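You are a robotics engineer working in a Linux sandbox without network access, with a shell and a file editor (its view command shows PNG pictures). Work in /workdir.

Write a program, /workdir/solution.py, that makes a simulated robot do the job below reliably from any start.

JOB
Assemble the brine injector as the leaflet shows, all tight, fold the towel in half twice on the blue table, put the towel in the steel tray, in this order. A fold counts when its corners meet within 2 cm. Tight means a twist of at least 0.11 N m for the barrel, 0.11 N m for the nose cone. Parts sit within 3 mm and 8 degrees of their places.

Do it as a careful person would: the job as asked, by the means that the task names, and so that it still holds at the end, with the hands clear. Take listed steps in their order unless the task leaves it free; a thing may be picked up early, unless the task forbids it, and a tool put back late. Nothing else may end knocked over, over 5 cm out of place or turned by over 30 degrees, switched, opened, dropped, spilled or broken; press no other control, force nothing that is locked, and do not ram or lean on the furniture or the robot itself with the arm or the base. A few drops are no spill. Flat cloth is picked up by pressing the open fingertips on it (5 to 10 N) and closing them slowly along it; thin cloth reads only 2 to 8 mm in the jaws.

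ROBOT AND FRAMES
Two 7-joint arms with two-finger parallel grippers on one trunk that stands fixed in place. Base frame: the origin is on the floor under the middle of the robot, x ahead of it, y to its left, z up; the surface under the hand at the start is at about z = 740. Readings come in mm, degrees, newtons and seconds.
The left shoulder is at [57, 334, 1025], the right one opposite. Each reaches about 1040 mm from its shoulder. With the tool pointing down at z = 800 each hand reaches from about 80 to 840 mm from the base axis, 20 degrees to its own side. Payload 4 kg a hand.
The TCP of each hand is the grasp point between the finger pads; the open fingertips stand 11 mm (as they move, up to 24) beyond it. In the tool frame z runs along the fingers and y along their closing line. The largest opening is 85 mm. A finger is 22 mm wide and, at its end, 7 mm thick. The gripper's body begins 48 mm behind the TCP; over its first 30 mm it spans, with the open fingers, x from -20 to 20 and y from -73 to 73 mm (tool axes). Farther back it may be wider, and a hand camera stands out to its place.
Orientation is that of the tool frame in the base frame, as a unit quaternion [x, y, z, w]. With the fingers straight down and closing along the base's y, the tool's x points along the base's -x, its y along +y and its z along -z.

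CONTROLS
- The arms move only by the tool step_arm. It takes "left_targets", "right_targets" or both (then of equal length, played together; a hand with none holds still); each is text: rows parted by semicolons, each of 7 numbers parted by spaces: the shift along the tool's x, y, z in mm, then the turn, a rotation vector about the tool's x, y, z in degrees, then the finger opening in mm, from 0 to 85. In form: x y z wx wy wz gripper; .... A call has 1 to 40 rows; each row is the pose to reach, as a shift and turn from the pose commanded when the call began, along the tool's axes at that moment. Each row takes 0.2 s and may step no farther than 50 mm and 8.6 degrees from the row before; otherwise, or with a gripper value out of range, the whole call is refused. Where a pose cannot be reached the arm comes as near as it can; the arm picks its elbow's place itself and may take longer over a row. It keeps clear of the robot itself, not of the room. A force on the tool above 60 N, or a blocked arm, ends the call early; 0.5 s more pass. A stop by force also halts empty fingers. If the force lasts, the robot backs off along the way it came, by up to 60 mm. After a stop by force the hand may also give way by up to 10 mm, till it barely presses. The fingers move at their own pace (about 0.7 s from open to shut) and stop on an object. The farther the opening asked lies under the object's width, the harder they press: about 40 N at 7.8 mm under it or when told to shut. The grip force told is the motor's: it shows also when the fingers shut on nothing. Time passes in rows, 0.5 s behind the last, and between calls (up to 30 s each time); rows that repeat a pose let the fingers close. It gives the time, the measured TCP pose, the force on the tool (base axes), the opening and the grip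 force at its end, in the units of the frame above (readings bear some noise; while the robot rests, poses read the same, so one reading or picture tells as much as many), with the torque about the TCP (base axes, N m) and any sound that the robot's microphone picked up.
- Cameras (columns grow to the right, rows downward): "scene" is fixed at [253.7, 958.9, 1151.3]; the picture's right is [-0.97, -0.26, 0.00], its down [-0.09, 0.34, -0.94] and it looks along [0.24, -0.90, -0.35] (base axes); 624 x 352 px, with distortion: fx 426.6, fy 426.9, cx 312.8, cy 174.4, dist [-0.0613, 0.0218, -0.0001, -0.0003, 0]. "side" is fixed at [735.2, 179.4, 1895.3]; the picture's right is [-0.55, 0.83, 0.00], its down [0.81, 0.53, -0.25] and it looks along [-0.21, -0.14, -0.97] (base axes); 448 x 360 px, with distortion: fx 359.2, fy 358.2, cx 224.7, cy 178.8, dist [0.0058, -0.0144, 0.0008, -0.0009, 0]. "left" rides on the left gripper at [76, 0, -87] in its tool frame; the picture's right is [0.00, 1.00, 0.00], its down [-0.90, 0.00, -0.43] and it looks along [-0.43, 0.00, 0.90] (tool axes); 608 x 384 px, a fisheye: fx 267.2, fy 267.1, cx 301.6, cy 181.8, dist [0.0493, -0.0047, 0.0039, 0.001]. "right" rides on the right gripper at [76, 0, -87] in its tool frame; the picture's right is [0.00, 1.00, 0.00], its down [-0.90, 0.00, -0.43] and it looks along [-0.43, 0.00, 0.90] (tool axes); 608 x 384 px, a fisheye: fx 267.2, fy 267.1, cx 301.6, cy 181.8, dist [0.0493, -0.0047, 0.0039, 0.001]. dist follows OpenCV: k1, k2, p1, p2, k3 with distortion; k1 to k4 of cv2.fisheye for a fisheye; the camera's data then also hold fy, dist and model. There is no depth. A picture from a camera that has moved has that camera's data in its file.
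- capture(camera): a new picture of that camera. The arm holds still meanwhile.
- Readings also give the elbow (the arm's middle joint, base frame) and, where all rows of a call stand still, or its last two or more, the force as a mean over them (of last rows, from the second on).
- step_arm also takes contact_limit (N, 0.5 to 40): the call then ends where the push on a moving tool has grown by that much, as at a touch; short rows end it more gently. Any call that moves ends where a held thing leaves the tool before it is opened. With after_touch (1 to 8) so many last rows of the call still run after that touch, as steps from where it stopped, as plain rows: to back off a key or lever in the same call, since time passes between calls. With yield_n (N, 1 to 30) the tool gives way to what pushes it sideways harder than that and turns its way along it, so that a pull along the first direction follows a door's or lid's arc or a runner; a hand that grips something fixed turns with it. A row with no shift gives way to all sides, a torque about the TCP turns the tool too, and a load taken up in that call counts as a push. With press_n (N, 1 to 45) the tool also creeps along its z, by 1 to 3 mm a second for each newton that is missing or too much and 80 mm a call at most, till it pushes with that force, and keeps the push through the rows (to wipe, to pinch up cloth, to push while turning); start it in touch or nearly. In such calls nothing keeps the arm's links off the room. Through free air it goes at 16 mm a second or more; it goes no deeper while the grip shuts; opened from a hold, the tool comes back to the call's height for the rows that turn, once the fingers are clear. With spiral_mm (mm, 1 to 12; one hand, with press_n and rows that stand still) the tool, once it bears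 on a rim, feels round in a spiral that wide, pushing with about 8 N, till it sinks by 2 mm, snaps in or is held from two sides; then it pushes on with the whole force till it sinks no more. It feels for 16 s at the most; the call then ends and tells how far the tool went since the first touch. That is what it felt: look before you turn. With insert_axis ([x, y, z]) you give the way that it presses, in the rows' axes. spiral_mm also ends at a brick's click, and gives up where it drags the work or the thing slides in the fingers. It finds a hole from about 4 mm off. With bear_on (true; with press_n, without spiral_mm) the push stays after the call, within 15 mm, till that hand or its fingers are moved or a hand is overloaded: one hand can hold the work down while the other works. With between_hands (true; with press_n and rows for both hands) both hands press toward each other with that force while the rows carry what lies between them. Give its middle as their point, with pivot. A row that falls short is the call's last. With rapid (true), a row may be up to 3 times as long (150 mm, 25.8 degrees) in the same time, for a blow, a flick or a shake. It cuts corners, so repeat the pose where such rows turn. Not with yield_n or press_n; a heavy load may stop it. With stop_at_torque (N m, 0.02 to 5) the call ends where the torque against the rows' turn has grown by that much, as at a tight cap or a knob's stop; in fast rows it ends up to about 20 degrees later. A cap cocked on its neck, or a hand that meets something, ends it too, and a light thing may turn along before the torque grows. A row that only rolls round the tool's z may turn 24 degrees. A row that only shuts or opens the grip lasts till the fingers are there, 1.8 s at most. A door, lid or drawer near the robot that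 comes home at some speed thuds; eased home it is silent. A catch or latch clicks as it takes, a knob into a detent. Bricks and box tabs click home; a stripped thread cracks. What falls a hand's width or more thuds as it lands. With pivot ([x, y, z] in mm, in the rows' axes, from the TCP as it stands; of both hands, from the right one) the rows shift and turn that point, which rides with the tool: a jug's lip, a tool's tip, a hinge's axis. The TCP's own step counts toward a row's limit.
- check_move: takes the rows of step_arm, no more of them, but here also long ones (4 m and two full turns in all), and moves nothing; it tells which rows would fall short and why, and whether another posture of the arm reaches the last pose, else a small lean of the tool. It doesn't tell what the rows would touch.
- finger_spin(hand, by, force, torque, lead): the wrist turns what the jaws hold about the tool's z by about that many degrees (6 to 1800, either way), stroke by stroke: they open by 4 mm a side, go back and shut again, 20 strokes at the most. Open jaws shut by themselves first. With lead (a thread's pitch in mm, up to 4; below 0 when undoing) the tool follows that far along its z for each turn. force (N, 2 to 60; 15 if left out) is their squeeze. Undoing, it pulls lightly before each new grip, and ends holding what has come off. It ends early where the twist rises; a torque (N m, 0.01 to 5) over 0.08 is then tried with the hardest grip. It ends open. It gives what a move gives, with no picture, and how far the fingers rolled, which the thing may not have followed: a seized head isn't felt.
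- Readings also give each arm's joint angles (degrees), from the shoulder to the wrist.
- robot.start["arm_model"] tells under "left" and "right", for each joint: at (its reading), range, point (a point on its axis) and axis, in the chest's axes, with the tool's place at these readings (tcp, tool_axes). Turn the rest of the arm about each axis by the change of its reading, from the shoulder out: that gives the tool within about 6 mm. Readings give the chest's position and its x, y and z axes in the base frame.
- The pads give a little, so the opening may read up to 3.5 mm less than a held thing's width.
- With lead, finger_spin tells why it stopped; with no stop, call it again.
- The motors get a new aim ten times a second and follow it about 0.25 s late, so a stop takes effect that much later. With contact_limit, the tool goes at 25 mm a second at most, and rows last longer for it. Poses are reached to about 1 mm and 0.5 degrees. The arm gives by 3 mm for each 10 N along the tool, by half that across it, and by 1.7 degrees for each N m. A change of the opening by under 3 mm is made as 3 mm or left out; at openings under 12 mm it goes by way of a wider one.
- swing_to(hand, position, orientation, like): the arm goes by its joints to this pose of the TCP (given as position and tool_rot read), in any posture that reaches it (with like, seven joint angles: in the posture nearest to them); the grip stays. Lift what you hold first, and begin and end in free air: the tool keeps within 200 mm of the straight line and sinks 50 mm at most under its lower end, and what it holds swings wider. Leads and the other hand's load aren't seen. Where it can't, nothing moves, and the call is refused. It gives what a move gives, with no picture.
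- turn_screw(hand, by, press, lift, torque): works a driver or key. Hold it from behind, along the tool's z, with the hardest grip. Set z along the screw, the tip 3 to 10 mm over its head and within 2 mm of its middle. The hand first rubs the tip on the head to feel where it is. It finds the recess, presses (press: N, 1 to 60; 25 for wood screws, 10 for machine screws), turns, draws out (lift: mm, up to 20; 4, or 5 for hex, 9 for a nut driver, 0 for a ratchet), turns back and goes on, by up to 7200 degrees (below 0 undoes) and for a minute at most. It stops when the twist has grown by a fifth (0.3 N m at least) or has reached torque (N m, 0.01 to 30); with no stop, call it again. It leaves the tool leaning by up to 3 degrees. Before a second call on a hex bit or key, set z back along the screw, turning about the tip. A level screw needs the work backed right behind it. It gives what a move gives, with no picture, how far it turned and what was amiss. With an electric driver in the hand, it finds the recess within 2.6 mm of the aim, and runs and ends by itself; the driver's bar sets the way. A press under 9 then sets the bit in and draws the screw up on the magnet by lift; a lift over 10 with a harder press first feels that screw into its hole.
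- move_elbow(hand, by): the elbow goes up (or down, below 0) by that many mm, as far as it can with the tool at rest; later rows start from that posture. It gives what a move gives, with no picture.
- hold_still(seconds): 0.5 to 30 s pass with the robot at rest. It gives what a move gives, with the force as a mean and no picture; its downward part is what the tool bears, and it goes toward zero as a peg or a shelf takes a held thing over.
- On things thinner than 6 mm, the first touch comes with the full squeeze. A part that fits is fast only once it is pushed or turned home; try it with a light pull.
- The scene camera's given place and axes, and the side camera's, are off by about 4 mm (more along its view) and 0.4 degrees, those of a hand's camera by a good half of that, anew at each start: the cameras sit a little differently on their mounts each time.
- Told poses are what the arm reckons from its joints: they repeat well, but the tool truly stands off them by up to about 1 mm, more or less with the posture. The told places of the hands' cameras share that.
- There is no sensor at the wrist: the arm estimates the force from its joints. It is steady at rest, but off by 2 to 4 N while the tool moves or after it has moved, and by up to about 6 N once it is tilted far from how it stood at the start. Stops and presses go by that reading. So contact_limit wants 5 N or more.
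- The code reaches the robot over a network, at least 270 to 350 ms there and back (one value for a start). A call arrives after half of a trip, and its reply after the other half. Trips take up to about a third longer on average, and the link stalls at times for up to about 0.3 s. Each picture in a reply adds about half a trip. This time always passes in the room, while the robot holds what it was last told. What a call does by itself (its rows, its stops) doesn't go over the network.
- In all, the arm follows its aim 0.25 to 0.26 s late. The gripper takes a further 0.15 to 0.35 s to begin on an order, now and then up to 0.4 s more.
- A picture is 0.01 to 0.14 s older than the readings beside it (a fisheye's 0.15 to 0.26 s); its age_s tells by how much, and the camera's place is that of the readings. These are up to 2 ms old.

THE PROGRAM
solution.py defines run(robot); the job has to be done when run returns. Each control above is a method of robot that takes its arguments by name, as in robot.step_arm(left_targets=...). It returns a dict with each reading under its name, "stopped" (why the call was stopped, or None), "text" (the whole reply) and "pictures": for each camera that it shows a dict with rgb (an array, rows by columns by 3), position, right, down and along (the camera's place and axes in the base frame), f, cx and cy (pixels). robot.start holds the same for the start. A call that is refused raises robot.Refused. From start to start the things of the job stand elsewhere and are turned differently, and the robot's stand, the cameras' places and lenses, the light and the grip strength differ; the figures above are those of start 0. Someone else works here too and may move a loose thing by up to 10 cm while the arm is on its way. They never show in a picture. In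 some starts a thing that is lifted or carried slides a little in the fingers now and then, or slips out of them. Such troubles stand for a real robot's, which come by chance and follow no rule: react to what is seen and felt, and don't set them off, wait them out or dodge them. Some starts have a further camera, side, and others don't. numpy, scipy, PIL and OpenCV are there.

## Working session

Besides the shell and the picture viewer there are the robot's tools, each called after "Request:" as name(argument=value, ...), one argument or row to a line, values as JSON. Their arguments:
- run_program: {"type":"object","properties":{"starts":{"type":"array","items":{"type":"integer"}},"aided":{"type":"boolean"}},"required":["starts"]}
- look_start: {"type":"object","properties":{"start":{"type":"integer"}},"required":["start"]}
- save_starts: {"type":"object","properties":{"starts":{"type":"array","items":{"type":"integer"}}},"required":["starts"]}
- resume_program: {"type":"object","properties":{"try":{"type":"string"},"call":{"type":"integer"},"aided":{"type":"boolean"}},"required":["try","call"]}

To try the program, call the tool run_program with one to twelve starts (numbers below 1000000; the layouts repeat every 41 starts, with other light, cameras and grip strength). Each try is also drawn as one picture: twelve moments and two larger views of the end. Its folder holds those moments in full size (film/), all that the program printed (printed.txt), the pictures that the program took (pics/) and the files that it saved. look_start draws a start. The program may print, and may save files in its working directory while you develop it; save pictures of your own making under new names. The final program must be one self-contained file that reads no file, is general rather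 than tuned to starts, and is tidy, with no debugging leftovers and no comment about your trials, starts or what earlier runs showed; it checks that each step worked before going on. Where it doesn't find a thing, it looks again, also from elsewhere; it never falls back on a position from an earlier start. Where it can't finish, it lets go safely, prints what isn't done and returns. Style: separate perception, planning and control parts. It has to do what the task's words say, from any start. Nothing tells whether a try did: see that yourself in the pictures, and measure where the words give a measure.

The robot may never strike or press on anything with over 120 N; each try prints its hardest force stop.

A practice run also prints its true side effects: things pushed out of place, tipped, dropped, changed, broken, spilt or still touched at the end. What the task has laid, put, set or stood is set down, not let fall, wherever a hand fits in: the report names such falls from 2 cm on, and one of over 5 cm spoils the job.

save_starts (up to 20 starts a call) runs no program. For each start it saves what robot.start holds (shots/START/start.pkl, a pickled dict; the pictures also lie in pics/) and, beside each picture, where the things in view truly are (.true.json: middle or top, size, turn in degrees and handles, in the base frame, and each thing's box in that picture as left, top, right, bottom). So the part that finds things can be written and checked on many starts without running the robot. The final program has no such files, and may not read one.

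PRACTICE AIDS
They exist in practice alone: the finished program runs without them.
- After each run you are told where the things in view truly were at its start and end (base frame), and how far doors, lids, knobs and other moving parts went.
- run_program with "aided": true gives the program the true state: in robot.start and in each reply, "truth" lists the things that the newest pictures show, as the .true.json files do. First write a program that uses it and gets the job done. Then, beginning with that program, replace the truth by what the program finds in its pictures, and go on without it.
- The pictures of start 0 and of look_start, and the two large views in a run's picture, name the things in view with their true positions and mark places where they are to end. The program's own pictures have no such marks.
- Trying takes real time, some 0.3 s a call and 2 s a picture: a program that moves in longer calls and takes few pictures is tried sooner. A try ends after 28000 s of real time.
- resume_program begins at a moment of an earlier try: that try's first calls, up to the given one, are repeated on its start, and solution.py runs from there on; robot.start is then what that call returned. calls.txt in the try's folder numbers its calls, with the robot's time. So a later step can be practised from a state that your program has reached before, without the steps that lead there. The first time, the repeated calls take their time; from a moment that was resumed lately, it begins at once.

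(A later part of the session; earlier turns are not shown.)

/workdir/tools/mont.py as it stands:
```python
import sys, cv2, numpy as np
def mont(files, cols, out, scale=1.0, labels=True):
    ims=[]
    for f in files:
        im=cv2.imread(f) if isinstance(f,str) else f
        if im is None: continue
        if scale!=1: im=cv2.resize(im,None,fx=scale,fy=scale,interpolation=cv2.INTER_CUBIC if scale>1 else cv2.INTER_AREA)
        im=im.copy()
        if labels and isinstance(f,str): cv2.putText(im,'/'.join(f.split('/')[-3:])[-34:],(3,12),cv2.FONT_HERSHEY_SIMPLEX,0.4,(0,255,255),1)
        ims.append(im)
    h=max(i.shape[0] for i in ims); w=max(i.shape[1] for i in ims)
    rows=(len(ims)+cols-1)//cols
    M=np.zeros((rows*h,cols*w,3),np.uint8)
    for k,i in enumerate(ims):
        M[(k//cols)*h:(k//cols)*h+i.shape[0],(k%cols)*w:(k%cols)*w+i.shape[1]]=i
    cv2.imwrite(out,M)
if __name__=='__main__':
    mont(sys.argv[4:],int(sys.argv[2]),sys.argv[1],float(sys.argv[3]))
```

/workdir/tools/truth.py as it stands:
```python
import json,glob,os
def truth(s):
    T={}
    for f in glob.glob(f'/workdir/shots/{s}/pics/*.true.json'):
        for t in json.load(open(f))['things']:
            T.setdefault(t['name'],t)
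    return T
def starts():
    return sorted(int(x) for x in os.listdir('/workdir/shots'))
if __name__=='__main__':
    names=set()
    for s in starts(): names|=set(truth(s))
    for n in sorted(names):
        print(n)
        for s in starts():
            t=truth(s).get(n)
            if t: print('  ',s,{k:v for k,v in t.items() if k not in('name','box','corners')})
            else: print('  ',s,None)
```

View /workdir/tmp/m2.png

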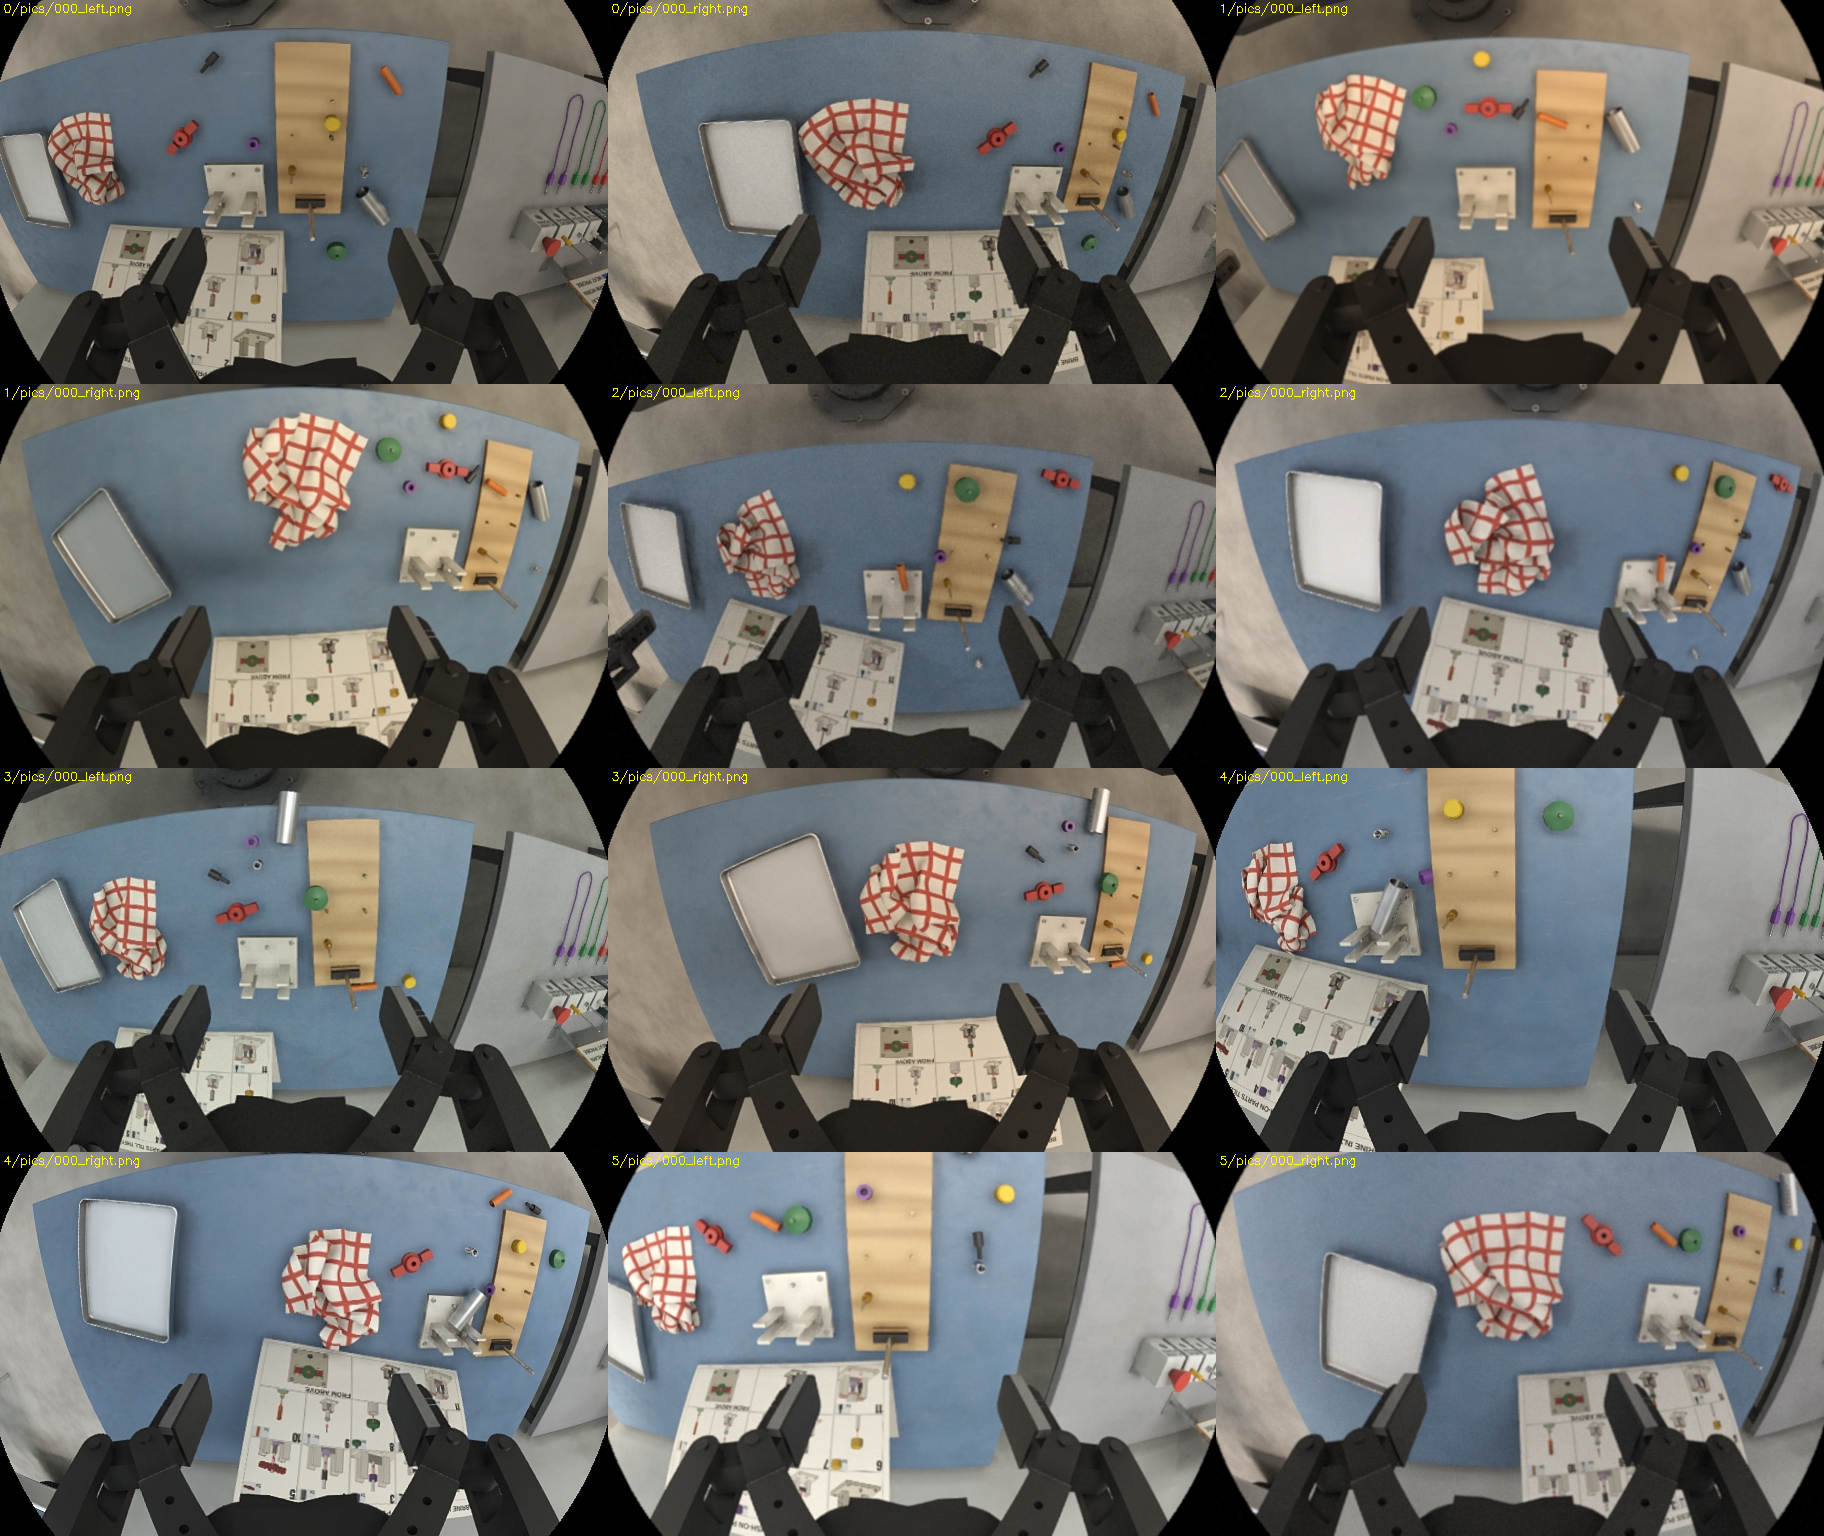

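```bash
cd /workdir; mkdir -p src exp; cat > src/a_geom.py <<'EOF'
import math

import cv2
import numpy as np
from scipy import ndimage, optimize
from scipy.spatial.transform import Rotation

# ---------------------------------------------------------------------------
# Geometry (millimetres and degrees throughout)
# ---------------------------------------------------------------------------

X, Y, Z = np.eye(3)


def vec(*values):
    return np.array(values, float)


def unit(v):
    v = np.asarray(v, float)
    return v / max(np.linalg.norm(v), 1e-12)


def norm(v):
    return float(np.linalg.norm(v))


def wrap(angle, period=360.0):
    return (angle + period / 2) % period - period / 2


def heading(angle):
    """The level unit vector at this angle from the base's x."""
    return vec(math.cos(math.radians(angle)), math.sin(math.radians(angle)), 0)


def bearing(v):
    return math.degrees(math.atan2(v[1], v[0]))


def turn(axis, angle):
    return Rotation.from_rotvec(unit(axis) * math.radians(angle)).as_matrix()


def rotvec(R):
    return Rotation.from_matrix(R).as_rotvec(degrees=True)


def from_rotvec(w):
    return Rotation.from_rotvec(np.asarray(w, float), degrees=True).as_matrix()


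def angle_between(a, b):
    return math.degrees(math.acos(np.clip(unit(a) @ unit(b), -1, 1)))


def align(a, b):
    """The least rotation that takes direction a to direction b."""
    axis = np.cross(unit(a), unit(b))
    return np.eye(3) if norm(axis) < 1e-9 else turn(axis, angle_between(a, b))


def down(yaw=0.0, pitch=0.0):
    """Tool orientation: fingers down, the camera looking towards yaw; pitch swings the fingers that way."""
    return turn(Z, yaw) @ turn(Y, -pitch) @ np.diag([-1.0, 1.0, -1.0])


class Pose:
    def __init__(self, p, R=None):
        self.p = np.array(p, float)
        self.R = np.eye(3) if R is None else np.array(R, float)

    def __matmul__(self, other):
        if isinstance(other, Pose):
            return Pose(self.p + self.R @ other.p, self.R @ other.R)
        return np.asarray(other, float) @ self.R.T + self.p

    def inverse(self):
        return Pose(-self.R.T @ self.p, self.R.T)

    def shifted(self, shift):
        return Pose(self.p + shift, self.R)

    def turned(self, R, about=None):
        about = self.p if about is None else about
        return Pose(about + R @ (self.p - about), R @ self.R)

    def towards(self, other, share):
        w = rotvec(self.R.T @ other.R)
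        return Pose(self.p + share * (other.p - self.p), self.R @ from_rotvec(share * w))

    def gap(self, other):
        """Distance and angle to another pose."""
        return norm(other.p - self.p), norm(rotvec(self.R.T @ other.R))


class View:
    """A picture with its camera."""

    def __init__(self, picture):
        self.rgb = np.ascontiguousarray(picture["rgb"]).astype(np.uint8)
        axes = np.array([picture["right"], picture["down"], picture["along"]], float).T
        self.pose = Pose(picture["position"], Rotation.from_matrix(axes).as_matrix())
        self.focal = vec(picture["f"], picture.get("fy", picture["f"]))
        self.centre = vec(picture["cx"], picture["cy"])
        self.dist = np.array(picture.get("dist", np.zeros(5)), float)
        self.fisheye = picture.get("model") == "fisheye"

    def project(self, points):
        """Pixels of points given in the base frame."""
        q = (np.asarray(points, float) - self.pose.p) @ self.pose.R
        k = self.dist
        if self.fisheye:
            r = np.maximum(np.hypot(q[..., 0], q[..., 1]), 1e-9)
            t = np.arctan2(r, q[..., 2])
            t2 = t * t
            xy = q[..., :2] * (t * (1 + t2 * (k[0] + t2 * (k[1] + t2 * (k[2] + t2 * k[3])))) / r)[..., None]
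        else:
            xy = np.clip(q[..., :2] / np.maximum(q[..., 2:], 1e-6), -1.6, 1.6)
            r2 = (xy ** 2).sum(-1, keepdims=True)
            xy = xy * (1 + r2 * (k[0] + r2 * k[1]))
        return xy * self.focal + self.centre

    def rays(self, pixels):
        """Unit directions in the base frame through these pixels."""
        xy = (np.asarray(pixels, float) - self.centre) / self.focal
        rd = np.maximum(np.hypot(xy[..., 0], xy[..., 1]), 1e-9)
        k, t = self.dist, rd.copy()
        for _ in range(10):
            t2 = t * t
            t = rd / (1 + t2 * (k[0] + t2 * (k[1] + (t2 * (k[2] + t2 * k[3]) if self.fisheye else 0))))
        t = t if self.fisheye else np.arctan(t)
        q = np.concatenate([xy * (np.sin(t) / rd)[..., None], np.cos(t)[..., None]], -1)
        return q @ self.pose.R.T

    def on_level(self, pixels, z):
        """Where the rays through these pixels meet the height z."""
        d = self.rays(pixels)
        return self.pose.p + d * ((z - self.pose.p[2]) / np.minimum(d[..., 2:], -1e-3))

EOF
cat > exp/base0.py <<'EOF'
import pickle
class Hand:
    def __init__(self, rig, name):
        self.rig, self.name = rig, name
        self.grip = 85.0
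    @property
    def pose(self):
        r=self.rig.last
        return Pose(r[self.name+'_position'], Rotation.from_quat(r[self.name+'_tool_rot']).as_matrix())
    @property
    def force(self): return np.array(self.rig.last[self.name+'_ft_force'])
    @property
    def width(self): return self.rig.last[self.name+'_gripper_width']
    def text(self, poses, grips):
        inv=self.pose.inverse()
        rows=[]
        for q,g in zip(poses,grips):
            d=inv@q
            rows.append(' '.join('%.2f'%v for v in [*d.p,*rotvec(d.R),g]))
        return '; '.join(rows)
    def move(self, goal, grip=None, step=40., ang=8., hold=1, **kw):
        if grip is not None: self.grip=grip
        for _ in range(4):
            a=self.pose
            d,w=a.gap(goal)
            n=max(1,int(math.ceil(max(d/step,w/ang))))
            m=min(n,40-hold)
            poses=[a.towards(goal,(i+1)/n) for i in range(m)]
            poses+=[poses[-1]]*hold
            r=self.rig.call('step_arm',**{self.name+'_targets':self.text(poses,[self.grip]*len(poses))},**kw)
            if m==n or r['stopped']: break
        return r
    def cam_to(self, p, R, **kw):
        return self.move(Pose(np.array(p)-R@vec(76,0,-87),R),**kw)
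class Rig:
    def __init__(self, robot):
        self.robot=robot; self.last=robot.start; self.n=0; self.verbose=True
        self.left=Hand(self,'left'); self.right=Hand(self,'right')
    def call(self,name,**kw):
        r=getattr(self.robot,name)(**kw)
        if 'left_position' in r: self.last=r
        if self.verbose: print(name, 't',r.get('t'), 'stopped',r.get('stopped'), list(r.get('pictures',{})))
        return r
    def snap(self,cam,tag=''):
        r=self.call('capture',camera=cam)
        p=r['pictures'][cam]
        self.n+=1
        pickle.dump({'pic':p,'state':{k:v for k,v in self.last.items() if k not in('pictures','text')}},open('v%03d_%s_%s.pkl'%(self.n,cam,tag),'wb'))
        return View(p)
EOF
cat > exp/e1.py <<'EOF'
import time
def run(robot):
    rig=Rig(robot); L,R=rig.left,rig.right
    t0=time.time()
    c=vec(873,-140,873); yaw=4
    fwd=heading(yaw); side=heading(yaw+90)
    bottom=c-fwd*96.5; bottom[2]=741
    up=fwd*0.454+Z*0.891; n=-fwd*0.891+Z*0.454
    r=R.cam_to(bottom+up*150+n*260,down(yaw,37.5)); print(r['text']); print(r.keys())
    rig.snap('right','all'); print(rig.last['text'])
    for h,pitch in ((225,37.5),(140,37.5),(60,30)):
        for s in (-160,-80,0,80,160) if h!=140 else (160,80,0,-80,-160):
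            r=R.cam_to(bottom+up*(h+15)+side*s+n*140,down(yaw,pitch))
            rig.snap('right','leaf')
    print(time.time()-t0)
    R.move(Pose(vec(450,-300,1100),down(0)))
    # stand and parts
    for p,yaw,pitch in (((470,150,930),0,0),((500,150,900),0,10),((600,280,930),-90,0),((520,270,930),0,0),((640,238,930),0,0),((400,280,900),0,0),((290,340,880),0,0),((400,14,880),0,0),((380,165,880),0,0)):
        R_=down(yaw,pitch)
        p=np.array(p,float); p[2]+=50
        r=L.cam_to(p,R_)
        rig.snap('left','parts')
    print(r['text'])
    print(time.time()-t0)
EOF
cat src/a_geom.py exp/base0.py exp/e1.py > solution.py
```

```text
(no output)
```

Request:
run_program(
  starts=[11],
  aided=true,
)

```text
start 11: the program ran to its end; ended at 68 s after 51 calls; force stops 0; side effects: none; picture: runs/002_start11/film.png
truly, at the start (base frame, mm): plunger middle [665.0, 270.0, 809.0], turned -90.0 degrees; dose collar middle [708.0, 343.0, 747.0], turned -51.0 degrees; return spring middle [447.0, 165.0, 754.0], turned -161.0 degrees; winged cap middle [496.0, 14.0, 747.0], turned 177.0 degrees; piston middle [584.0, 344.0, 754.0], turned -34.0 degrees; barrel middle [741.0, 238.0, 756.0], turned -168.0 degrees; nose cone middle [537.0, 132.0, 761.0], turned -111.0 degrees; needle middle [600.0, 237.0, 781.0], turned -90.0 degrees; needle guard middle [501.0, 277.0, 757.0], turned 117.0 degrees; wide nozzle middle [375.0, 346.0, 747.0], turned 169.0 degrees; towel middle [508.0, -136.0, 759.0], its own corners [[536.0, -92.0, 743.0], [585.0, -193.0, 754.0], [491.0, -153.0, 790.0], [437.0, -18.0, 746.0]], 26% lying open; blue table top [680.0, -125.0, 740.0], turned -90.0 degrees; tray top [559.0, -457.0, 744.0], turned -74.0 degrees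; drying board middle [540.0, 270.0, 755.0], turned -90.0 degrees; steel tray middle [559.0, -457.0, 752.0], turned -74.0 degrees; leaflet middle [873.0, -140.0, 873.0], turned -86.0 degrees
truly, at the end (base frame, mm): plunger middle [665.0, 270.0, 809.0], turned -90.0 degrees; dose collar middle [708.0, 343.0, 747.0], turned -51.0 degrees; return spring middle [447.0, 165.0, 754.0], turned -161.0 degrees; winged cap middle [496.0, 14.0, 747.0], turned 177.0 degrees; piston middle [584.0, 344.0, 754.0], turned -34.0 degrees; barrel middle [741.0, 238.0, 756.0], turned -168.0 degrees; nose cone middle [537.0, 132.0, 761.0], turned -111.0 degrees; needle middle [600.0, 237.0, 781.0], turned -90.0 degrees; needle guard middle [501.0, 277.0, 757.0], turned 117.0 degrees; wide nozzle middle [375.0, 346.0, 747.0], turned 169.0 degrees; towel middle [508.0, -136.0, 759.0], its own corners [[536.0, -92.0, 743.0], [585.0, -193.0, 754.0], [491.0, -153.0, 790.0], [437.0, -18.0, 746.0]], 26% lying open; blue table top [680.0, -125.0, 740.0], turned -90.0 degrees; tray top [559.0, -457.0, 744.0], turned -74.0 degrees; drying board middle [540.0, 270.0, 755.0], turned -90.0 degrees; steel tray middle [559.0, -457.0, 752.0], turned -74.0 degrees
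 t 5.2 stopped None []
capture t None stopped None ['right']
step_arm t 7.5 stopped None []
capture t None stopped None ['right']
step_arm t 9.7 stopped None []
capture t None stopped None ['right']
step_arm t 11.9 stopped None []
capture t None stopped None ['right']
step_arm t 14.4 stopped None []
capture t None stopped None ['right']
step_arm t 16.9 stopped None []
capture t None stopped None ['right']
step_arm t 18.9 stopped None []
capture t None stopped None ['right']
step_arm t 21.1 stopped None []
capture t None stopped None ['right']
step_arm t 23.4 stopped None []
capture t None stopped None ['right']
step_arm t 25.7 stopped None []
capture t None stopped None ['right']
step_arm t 28.0 stopped None []
capture t None stopped None ['right']
step_arm t 30.3 stopped None []
capture t None stopped None ['right']
step_arm t 32.4 stopped None []
capture t None stopped None ['right']
step_arm t 34.7 stopped None []
capture t None stopped None ['right']
step_arm t 36.9 stopped None []
capture t None stopped None ['right']
90.58296155929565
step_arm t 41.4 stopped None []
step_arm t 43.9 stopped None []
capture t None stopped None ['left']
step_arm t 45.9 stopped None []
capture t None stopped None ['left']
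step_arm t 49.9 stopped None []
capture t None stopped None ['left']
step_arm t 53.1 stopped None []
capture t None stopped None ['left']
step_arm t 55.5 stopped None []
capture t None stopped None ['left']
step_arm t 58.7 stopped None []
capture t None stopped None ['left']
step_arm t 61.2 stopped None []
capture t None stopped None ['left']
step_arm t 64.8 stopped None []
capture t None stopped None ['left']
step_arm t 67.3 stopped None []
capture t None stopped None ['left']
t: 67.3
left_position: [456.5, 165.0, 842.5]
left_tool_rot: [0.0, 1.0, -0.004, 0.003]
left_ft_force: [1.7, 0.6, 0.7]
left_moment: [-0.07, 0.24, 0.02]
left_gripper_width: 85.2
left_gripper_force: 0.1
left_joint angles: [-20.2, 74.2, -94.6, 105.4, 73.8, 89.7, 94.2]
left_elbow: [434.0, 481.1, 1145.3]
right_position: [447.6, -299.0, 1098.2]
right_tool_rot: [0.0, 1.0, 0.001, 0.001]
right_ft_force: [0.3, -0.5, -0.4]
right_moment: [0.29, -0.04, 0.02]
right_gripper_width: 85.2
right_gripper_force: 0.0
right_joint angles: [-37.0, 17.8, -57.0, 84.0, 14.8, 86.1, 160.3]
right_elbow: [154.1, -410.9, 1427.0]
left joints allow a turn about the tool's z of: [80.0, -360.0]
chest position: [-0.0, 0.0, 1024.8]
chest axes: [[1.0, 0.0001, 0.0], [-0.0001, 1.0, 0.0], [0.0, 0.0, 1.0]]
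167.4631860256195
```

```bash
cd /workdir; ls
```

```text
exp
pics
runs
shots
solution.py
src
start0
tmp
tools
```

```bash
cd /workdir; ls runs runs/002_start11 runs/002_start11/pics | tr '\n' ' '; head -50 runs/002_start11/printed.txt | cut -c1-600; head -8 runs/002_start11/calls.txt | cut -c1-300
```

```text
runs: 002_start11  runs/002_start11: calls.txt film film.png pics printed.txt solution.py v001_right_all.pkl v002_right_leaf.pkl v003_right_leaf.pkl v004_right_leaf.pkl v005_right_leaf.pkl v006_right_leaf.pkl v007_right_leaf.pkl v008_right_leaf.pkl v009_right_leaf.pkl v010_right_leaf.pkl v011_right_leaf.pkl v012_right_leaf.pkl v013_right_leaf.pkl v014_right_leaf.pkl v015_right_leaf.pkl v016_right_leaf.pkl v017_left_parts.pkl v018_left_parts.pkl v019_left_parts.pkl v020_left_parts.pkl v021_left_parts.pkl v022_left_parts.pkl v023_left_parts.pkl v024_left_parts.pkl v025_left_parts.pkl  runs/002_start11/pics: 000_left.json 000_left.png 000_right.json 000_right.png 000_scene.json 000_scene.png 000_side.json 000_side.png 002_right.json 002_right.png 005_right.json 005_right.png 007_right.json 007_right.png 009_right.json 009_right.png 012_right.json 012_right.png 014_right.json 014_right.png 016_right.json 016_right.png 019_right.json 019_right.png 021_right.json 021_right.png 024_right.json 024_right.png 026_right.json 026_right.png 028_right.json 028_right.png 031_right.json 031_right.png 033_right.json 033_right.png 035_right.json 035_right.png 038_right.json 038_right.png 042_left.json 042_left.png 044_left.json 044_left.png 047_left.json 047_left.png 049_left.json 049_left.png 052_left.json 052_left.png 054_left.json 054_left.png 057_left.json 057_left.png 059_left.json 059_left.png 062_left.json 062_left.png step_arm t 2.3 stopped None []
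t: 2.3
left_position: [404.2, 218.4, 1086.0]
left_tool_rot: [-0.001, 1.0, -0.001, -0.002]
left_ft_force: [0.2, -0.2, 0.0]
left_moment: [-0.03, 0.01, 0.05]
left_gripper_width: 85.2
left_gripper_force: 0.0
left_joint angles: [-35.4, 18.6, -71.5, 90.1, 17.5, 84.2, 142.9]
left_elbow: [159.0, 412.1, 1426.0]
right_position: [726.4, -149.9, 969.6]
right_tool_rot: [-0.033, 0.947, 0.01, 0.318]
right_ft_force: [-0.3, -1.6, 0.0]
right_moment: [0.17, -0.11, 0.19]
right_gripper_width: 85.2
right_gripper_force: 0.1
right_joint angles: [-0.7, 38.8, -33.9, 84.9, 57.6, 36.4, 123.0]
right_elbow: [321.0, -340.0, 1355.1]
right joints allow a turn about the tool's z of: [360.0, -60.0]
chest position: [-0.0, 0.0, 1024.8]
chest axes: [[1.0, 0.0, 0.0], [0.0, 1.0, 0.0], [0.0, 0.0, 1.0]]
dict_keys(['stopped', 'text', 't', 'left_position', 'left_tool_rot', 'left_ft_force', 'left_moment', 'left_gripper_width', 'left_gripper_force', 'left_joint angles', 'left_elbow', 'right_position', 'right_tool_rot', 'right_ft_force', 'right_moment', 'right_gripper_width', 'right_gripper_force', 'right_joint angles', 'right_elbow', "right joints allow a turn about the tool's z of", 'chest position', 'chest axes', 'truth', 'pictures'])
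capture t None stopped None ['right']
t: 2.3
left_position: [404.2, 218.4, 1086.0]
left_tool_rot: [-0.001, 1.0, -0.001, -0.002]
left_ft_force: [0.2, -0.2, 0.0]
left_moment: [-0.03, 0.01, 0.05]
left_gripper_width: 85.2
left_gripper_force: 0.0
left_joint angles: [-35.4, 18.6, -71.5, 90.1, 17.5, 84.2, 142.9]
left_elbow: [159.0, 412.1, 1426.0]
right_position: [726.4, -149.9, 969.6]
right_tool_rot: [-0.033, 0.947, 0.01, 0.318]
right_ft_force: [-0.3, -1.6, 0.0]
right_moment: [0.17, -0.11, 0.19]
right_gripper_width: 85.2
right_gripper_force: 0.1
right_joint angles: [-0.7, 38.8, -33.9, 84.9, 57.6, 36.4, 123.0]
right_elbow: [321.0, -340.0, 1355.1]
right joints allow a turn about the tool's z of: [360.0, -60.0]
chest position: [-0.0, 0.0, 1024.8]
chest axes: [[1.0, 0.0, 0.0], [0.0, 1.0, 0.0], [0.0, 0.0, 1.0]]
step_arm t 5.2 stopped None []
capture t None stopped None ['right']
step_arm t 7.5 stopped None []
capture t None stopped None ['right']
step_arm t 9.7 stopped None []
capture t None stopped None ['right']
step_arm t 11.9 stopped None []
1 2.3 s step_arm
2 2.8 s capture
3 5.2 s step_arm
4 5.6 s capture
5 7.5 s step_arm
6 7.8 s capture
7 9.7 s step_arm
8 10.1 s capture
```

```bash
cd /workdir; cat > tools/common.py <<'EOF'
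import sys,glob,pickle,json,os
sys.path.insert(0,'/workdir/src'); sys.path.insert(0,'/workdir/tools')
from a_geom import *
from mont import mont
def loadv(f):
    if f.endswith('.pkl'):
        d=pickle.load(open(f,'rb')); v=View(d['pic']); v.state=d['state']; return v
    p=json.load(open(f[:-4]+'.json')); p['rgb']=cv2.imread(f)[:,:,::-1]; return View(p)
def rectify(v,origin,ax,ay,w,h,s):
    gx,gy=np.meshgrid(np.arange(int(w*s))/s,np.arange(int(h*s))/s)
    P=origin+gx[...,None]*ax+gy[...,None]*ay
    uv=v.project(P).astype(np.float32)
    return cv2.remap(v.rgb,uv[...,0],uv[...,1],cv2.INTER_LANCZOS4)
def save(f,rgb): cv2.imwrite(f,np.ascontiguousarray(rgb[:,:,::-1]))
EOF
python3 - <<'EOF'
import sys; sys.path.insert(0,'tools')
from common import *
fs=sorted(glob.glob('runs/002_start11/v*leaf.pkl'))
c=vec(873,-140,873); yaw=4
fwd=heading(yaw); side=heading(yaw+90)
bottom=c-fwd*96.5; bottom[2]=741
up=fwd*0.454+Z*0.891
k=0; rows=[]
for h in (225,140,60):
    row=[]
    for s in (-160,-80,0,80,160) if h!=140 else (160,80,0,-80,-160):
        v=loadv(fs[k]); k+=1
        row.append((-s,rectify(v,bottom+up*(h+60)+side*(s+52),-side,-up,104,120,5)))
    rows.append([r for _,r in sorted(row,key=lambda a:a[0])])
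for i,r in enumerate(rows):
    mont([x[:,:,::-1] for x in r],3,f'tmp/leaf{i}.png')
v=loadv('runs/002_start11/v001_right_all.pkl')
save('tmp/a.png',rectify(v,bottom+up*310+side*220,-side,-up,440,320,3))
EOF
```

```text
(no output)
```

View /workdir/tmp/a.png

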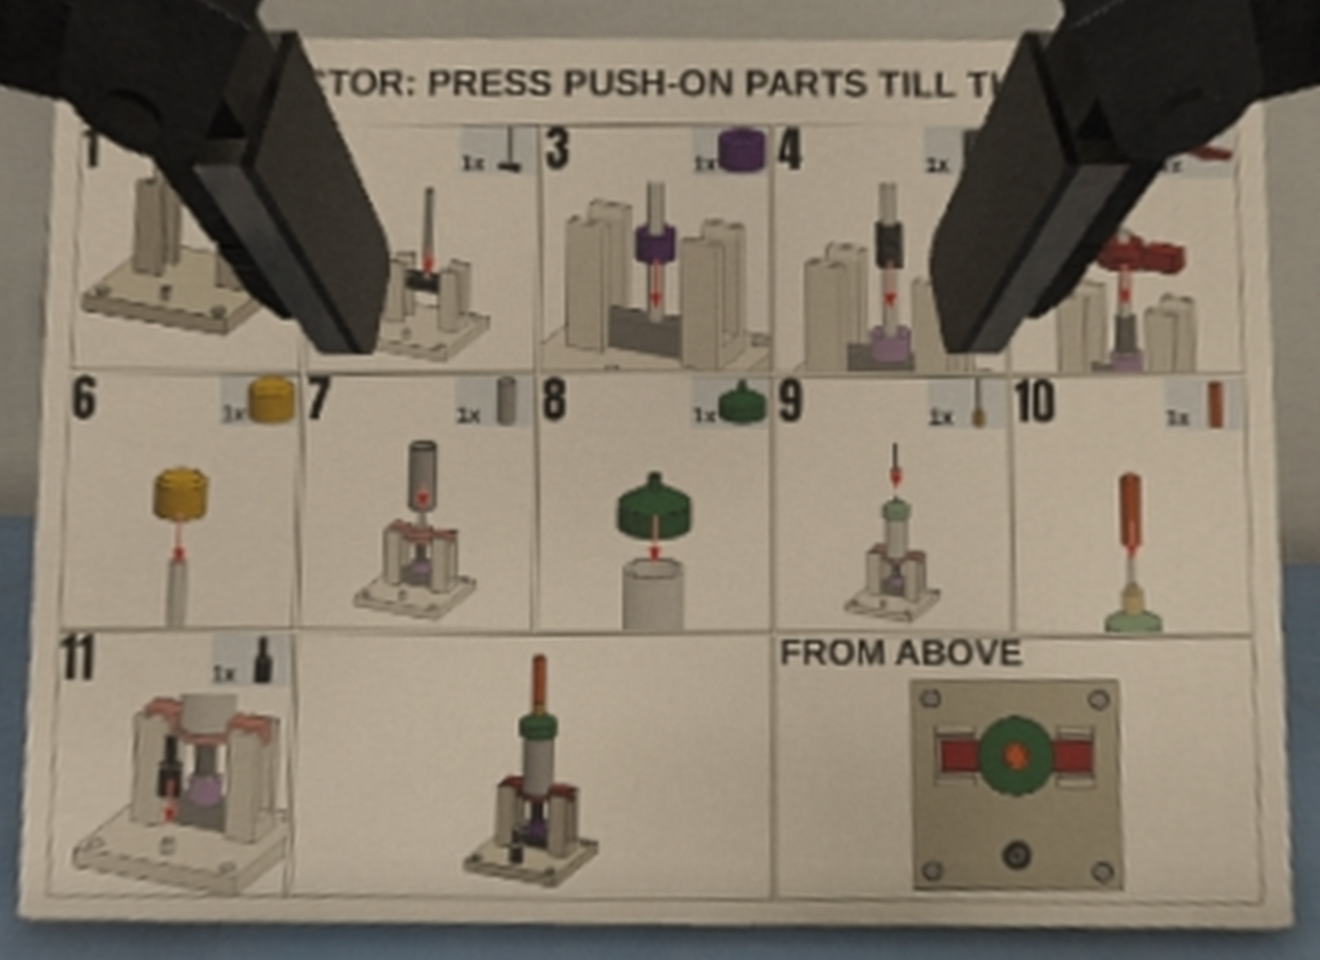

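View /workdir/tmp/leaf0.png

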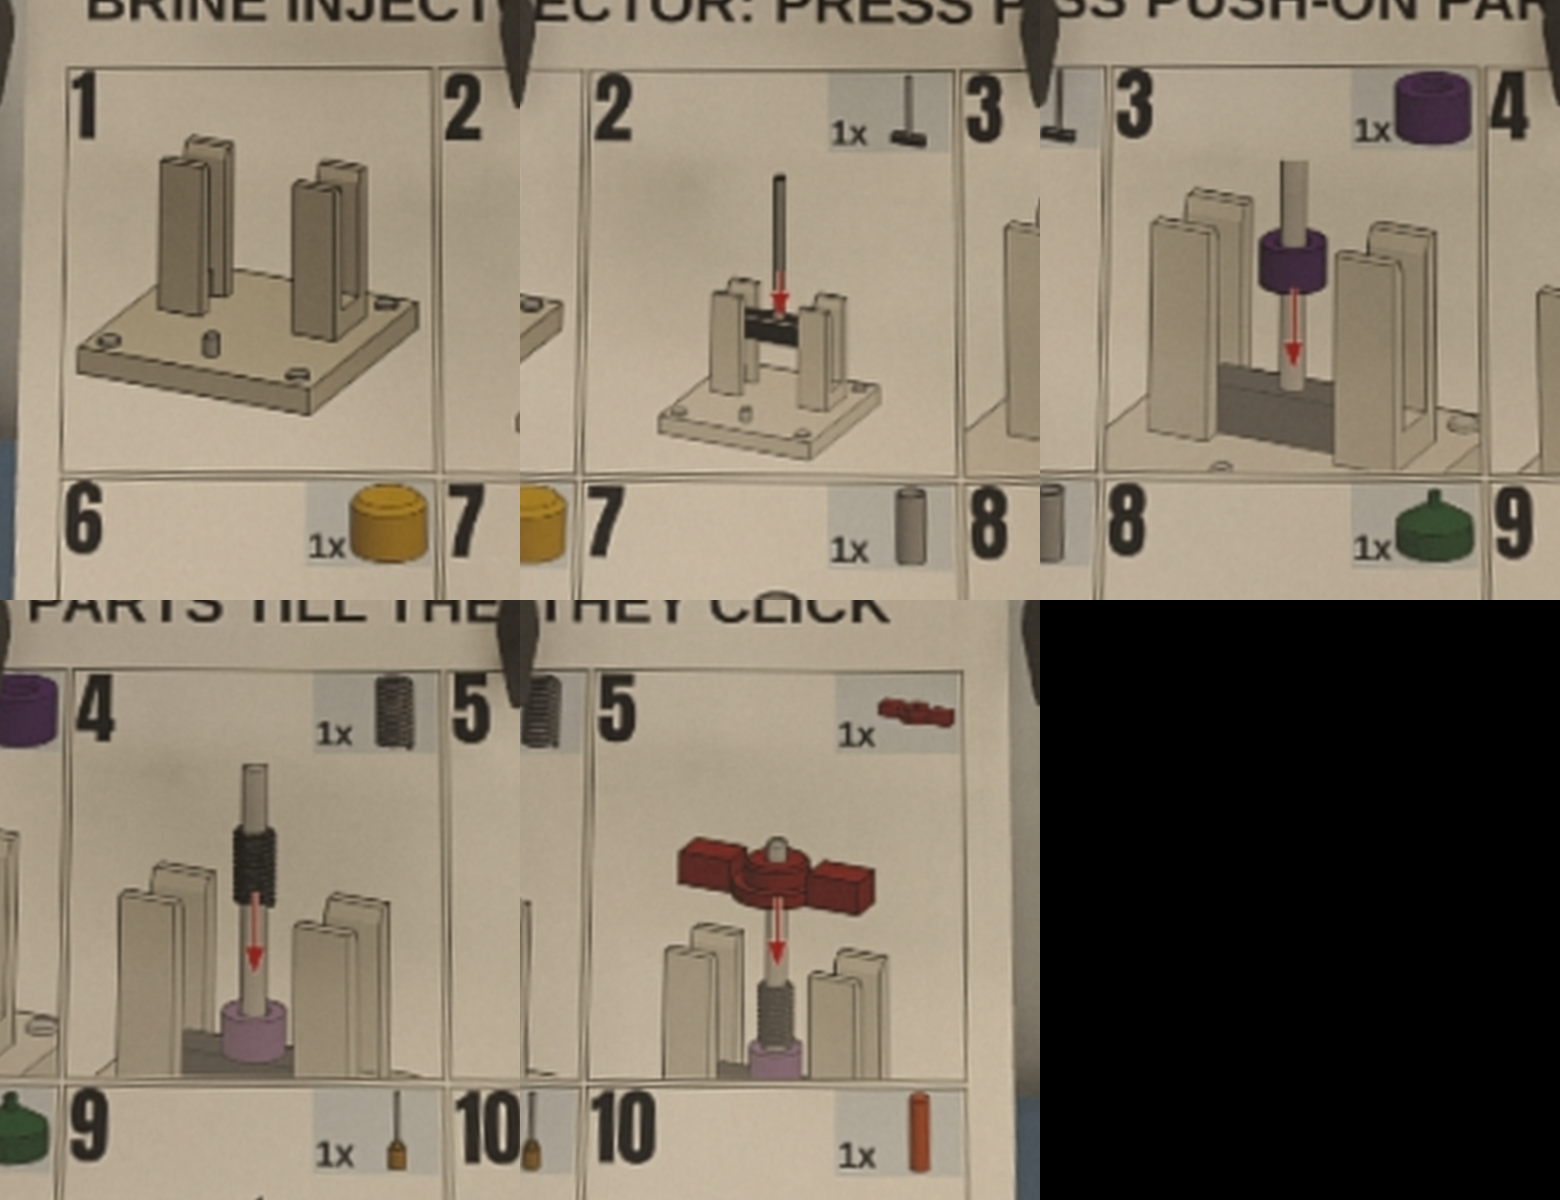

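View /workdir/tmp/leaf1.png

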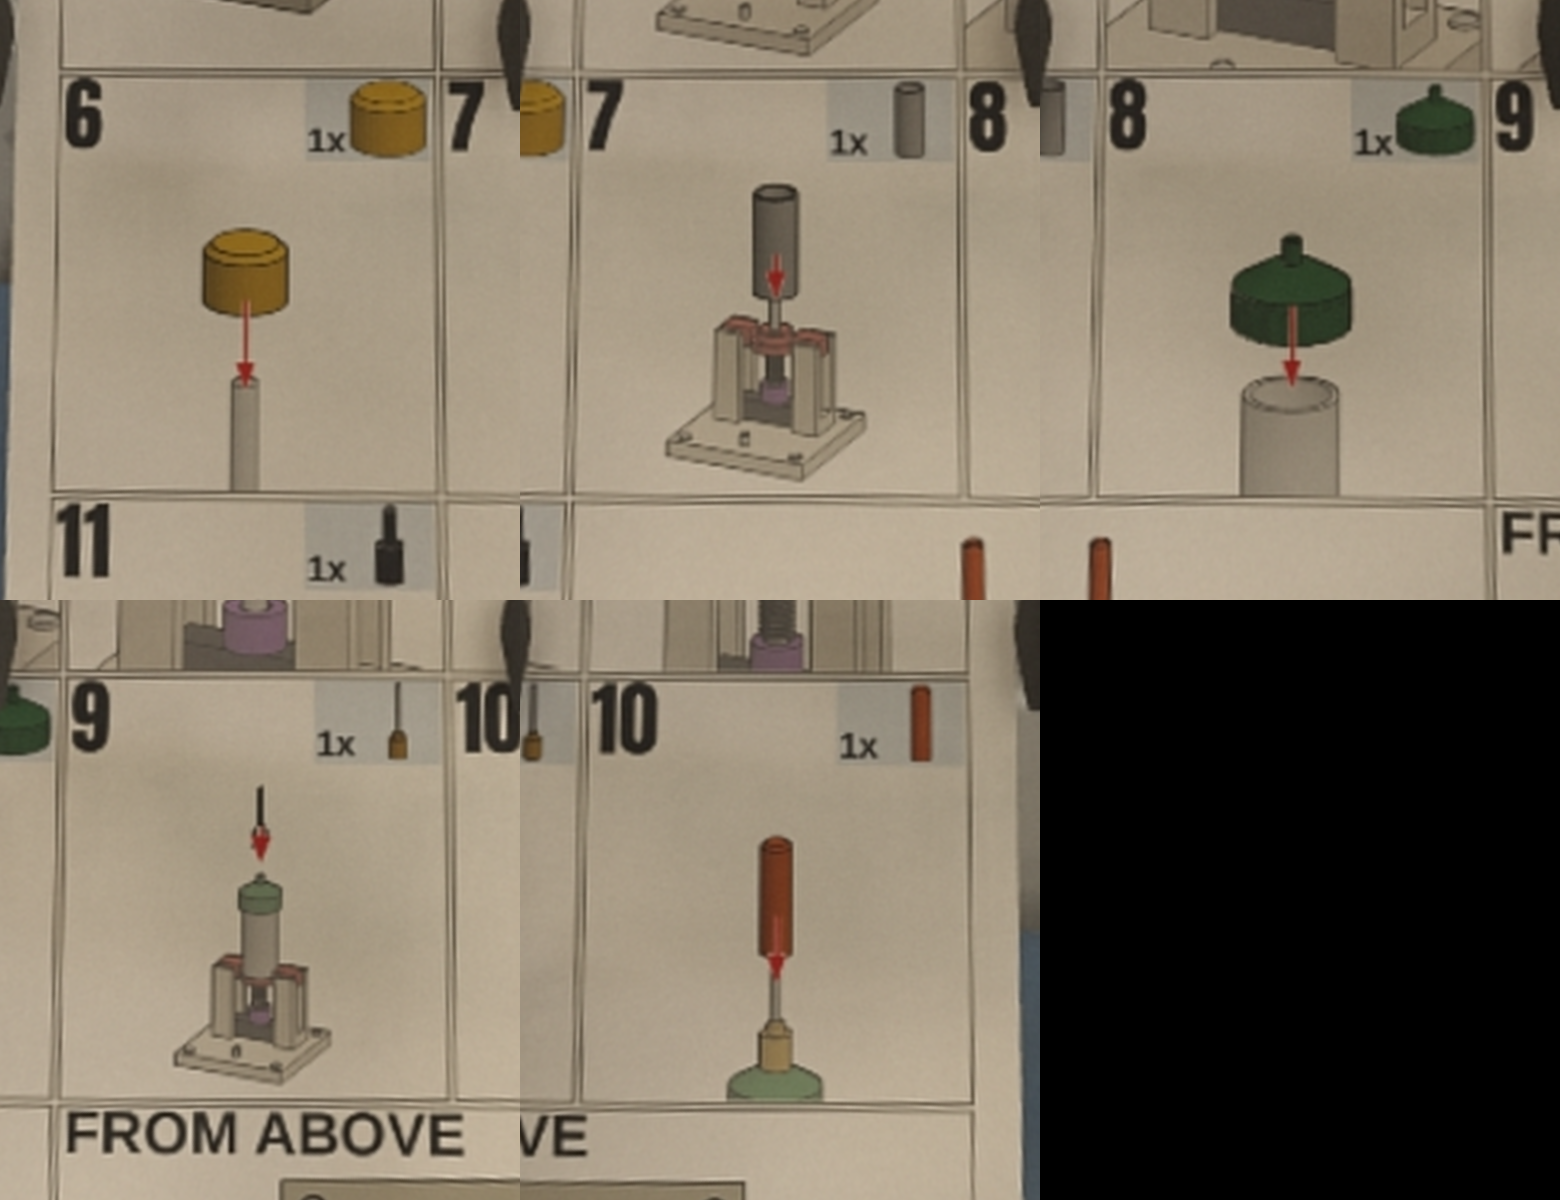

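View /workdir/tmp/leaf2.png

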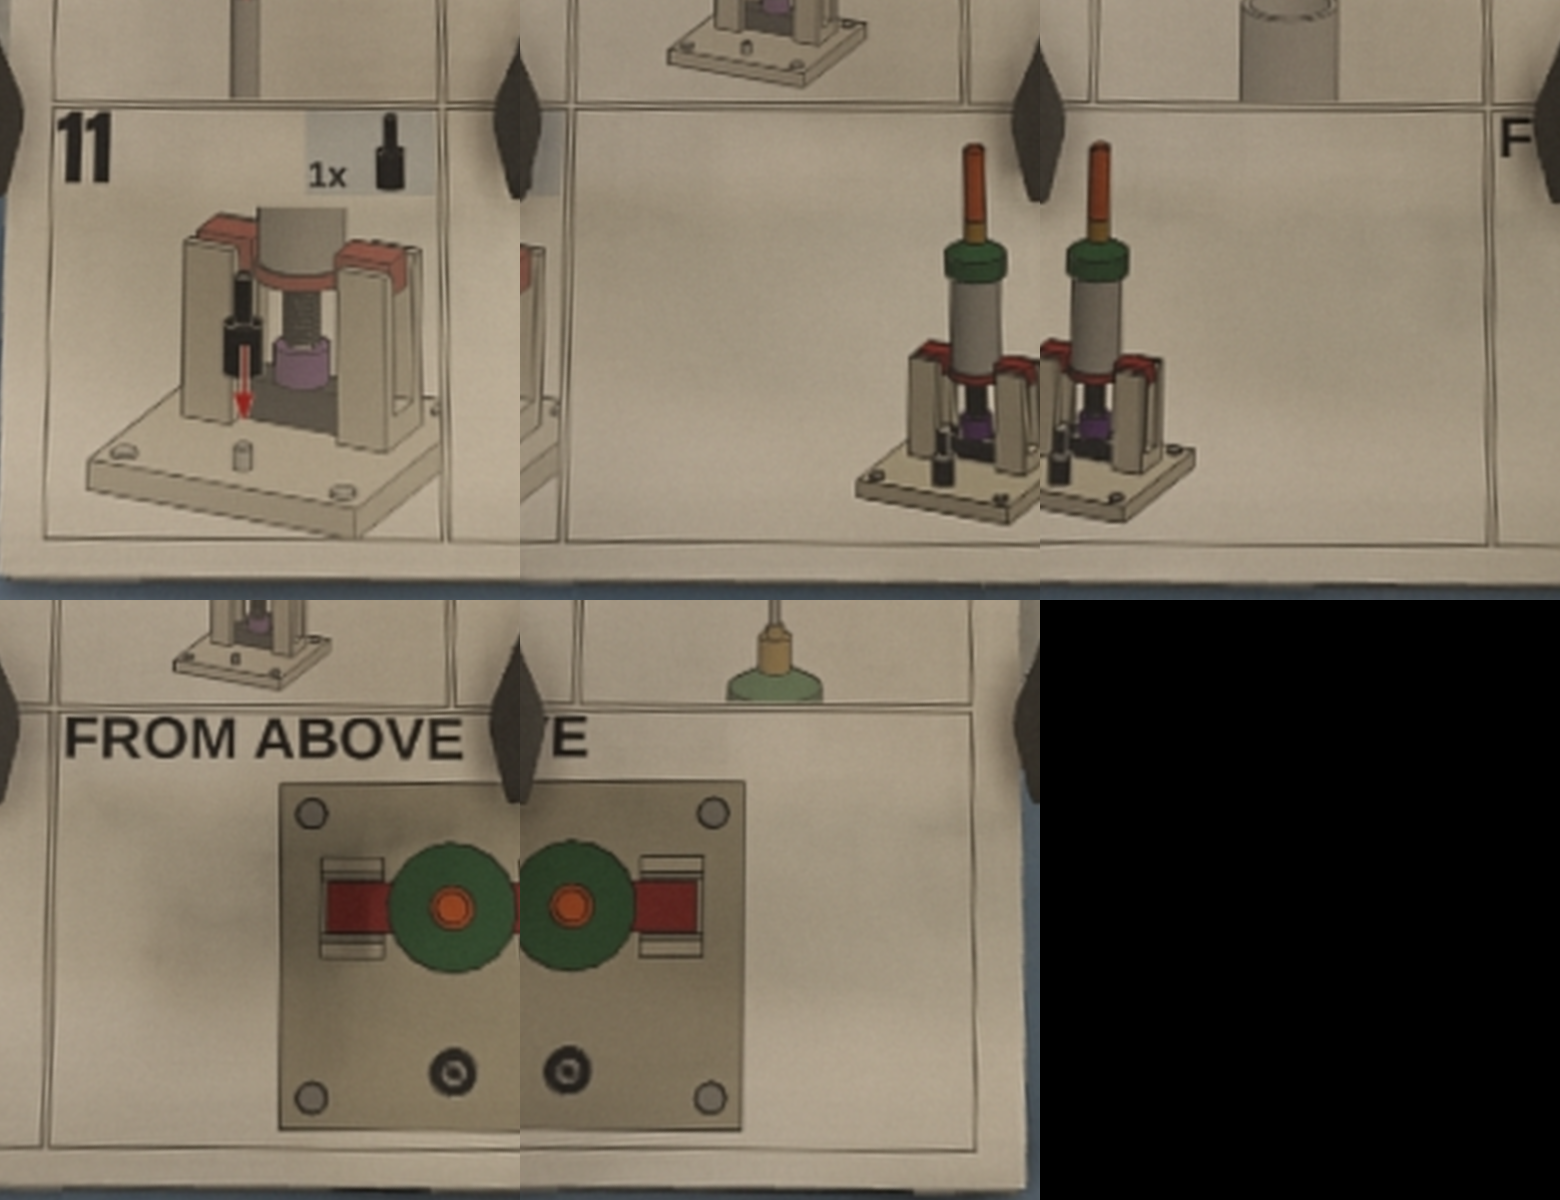

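```bash
cd /workdir
python3 tools/mont.py tmp/m.png 2 1.5 runs/002_start11/pics/0{42,44,47,49,52,54}_left.png
```

```text
(no output)
```

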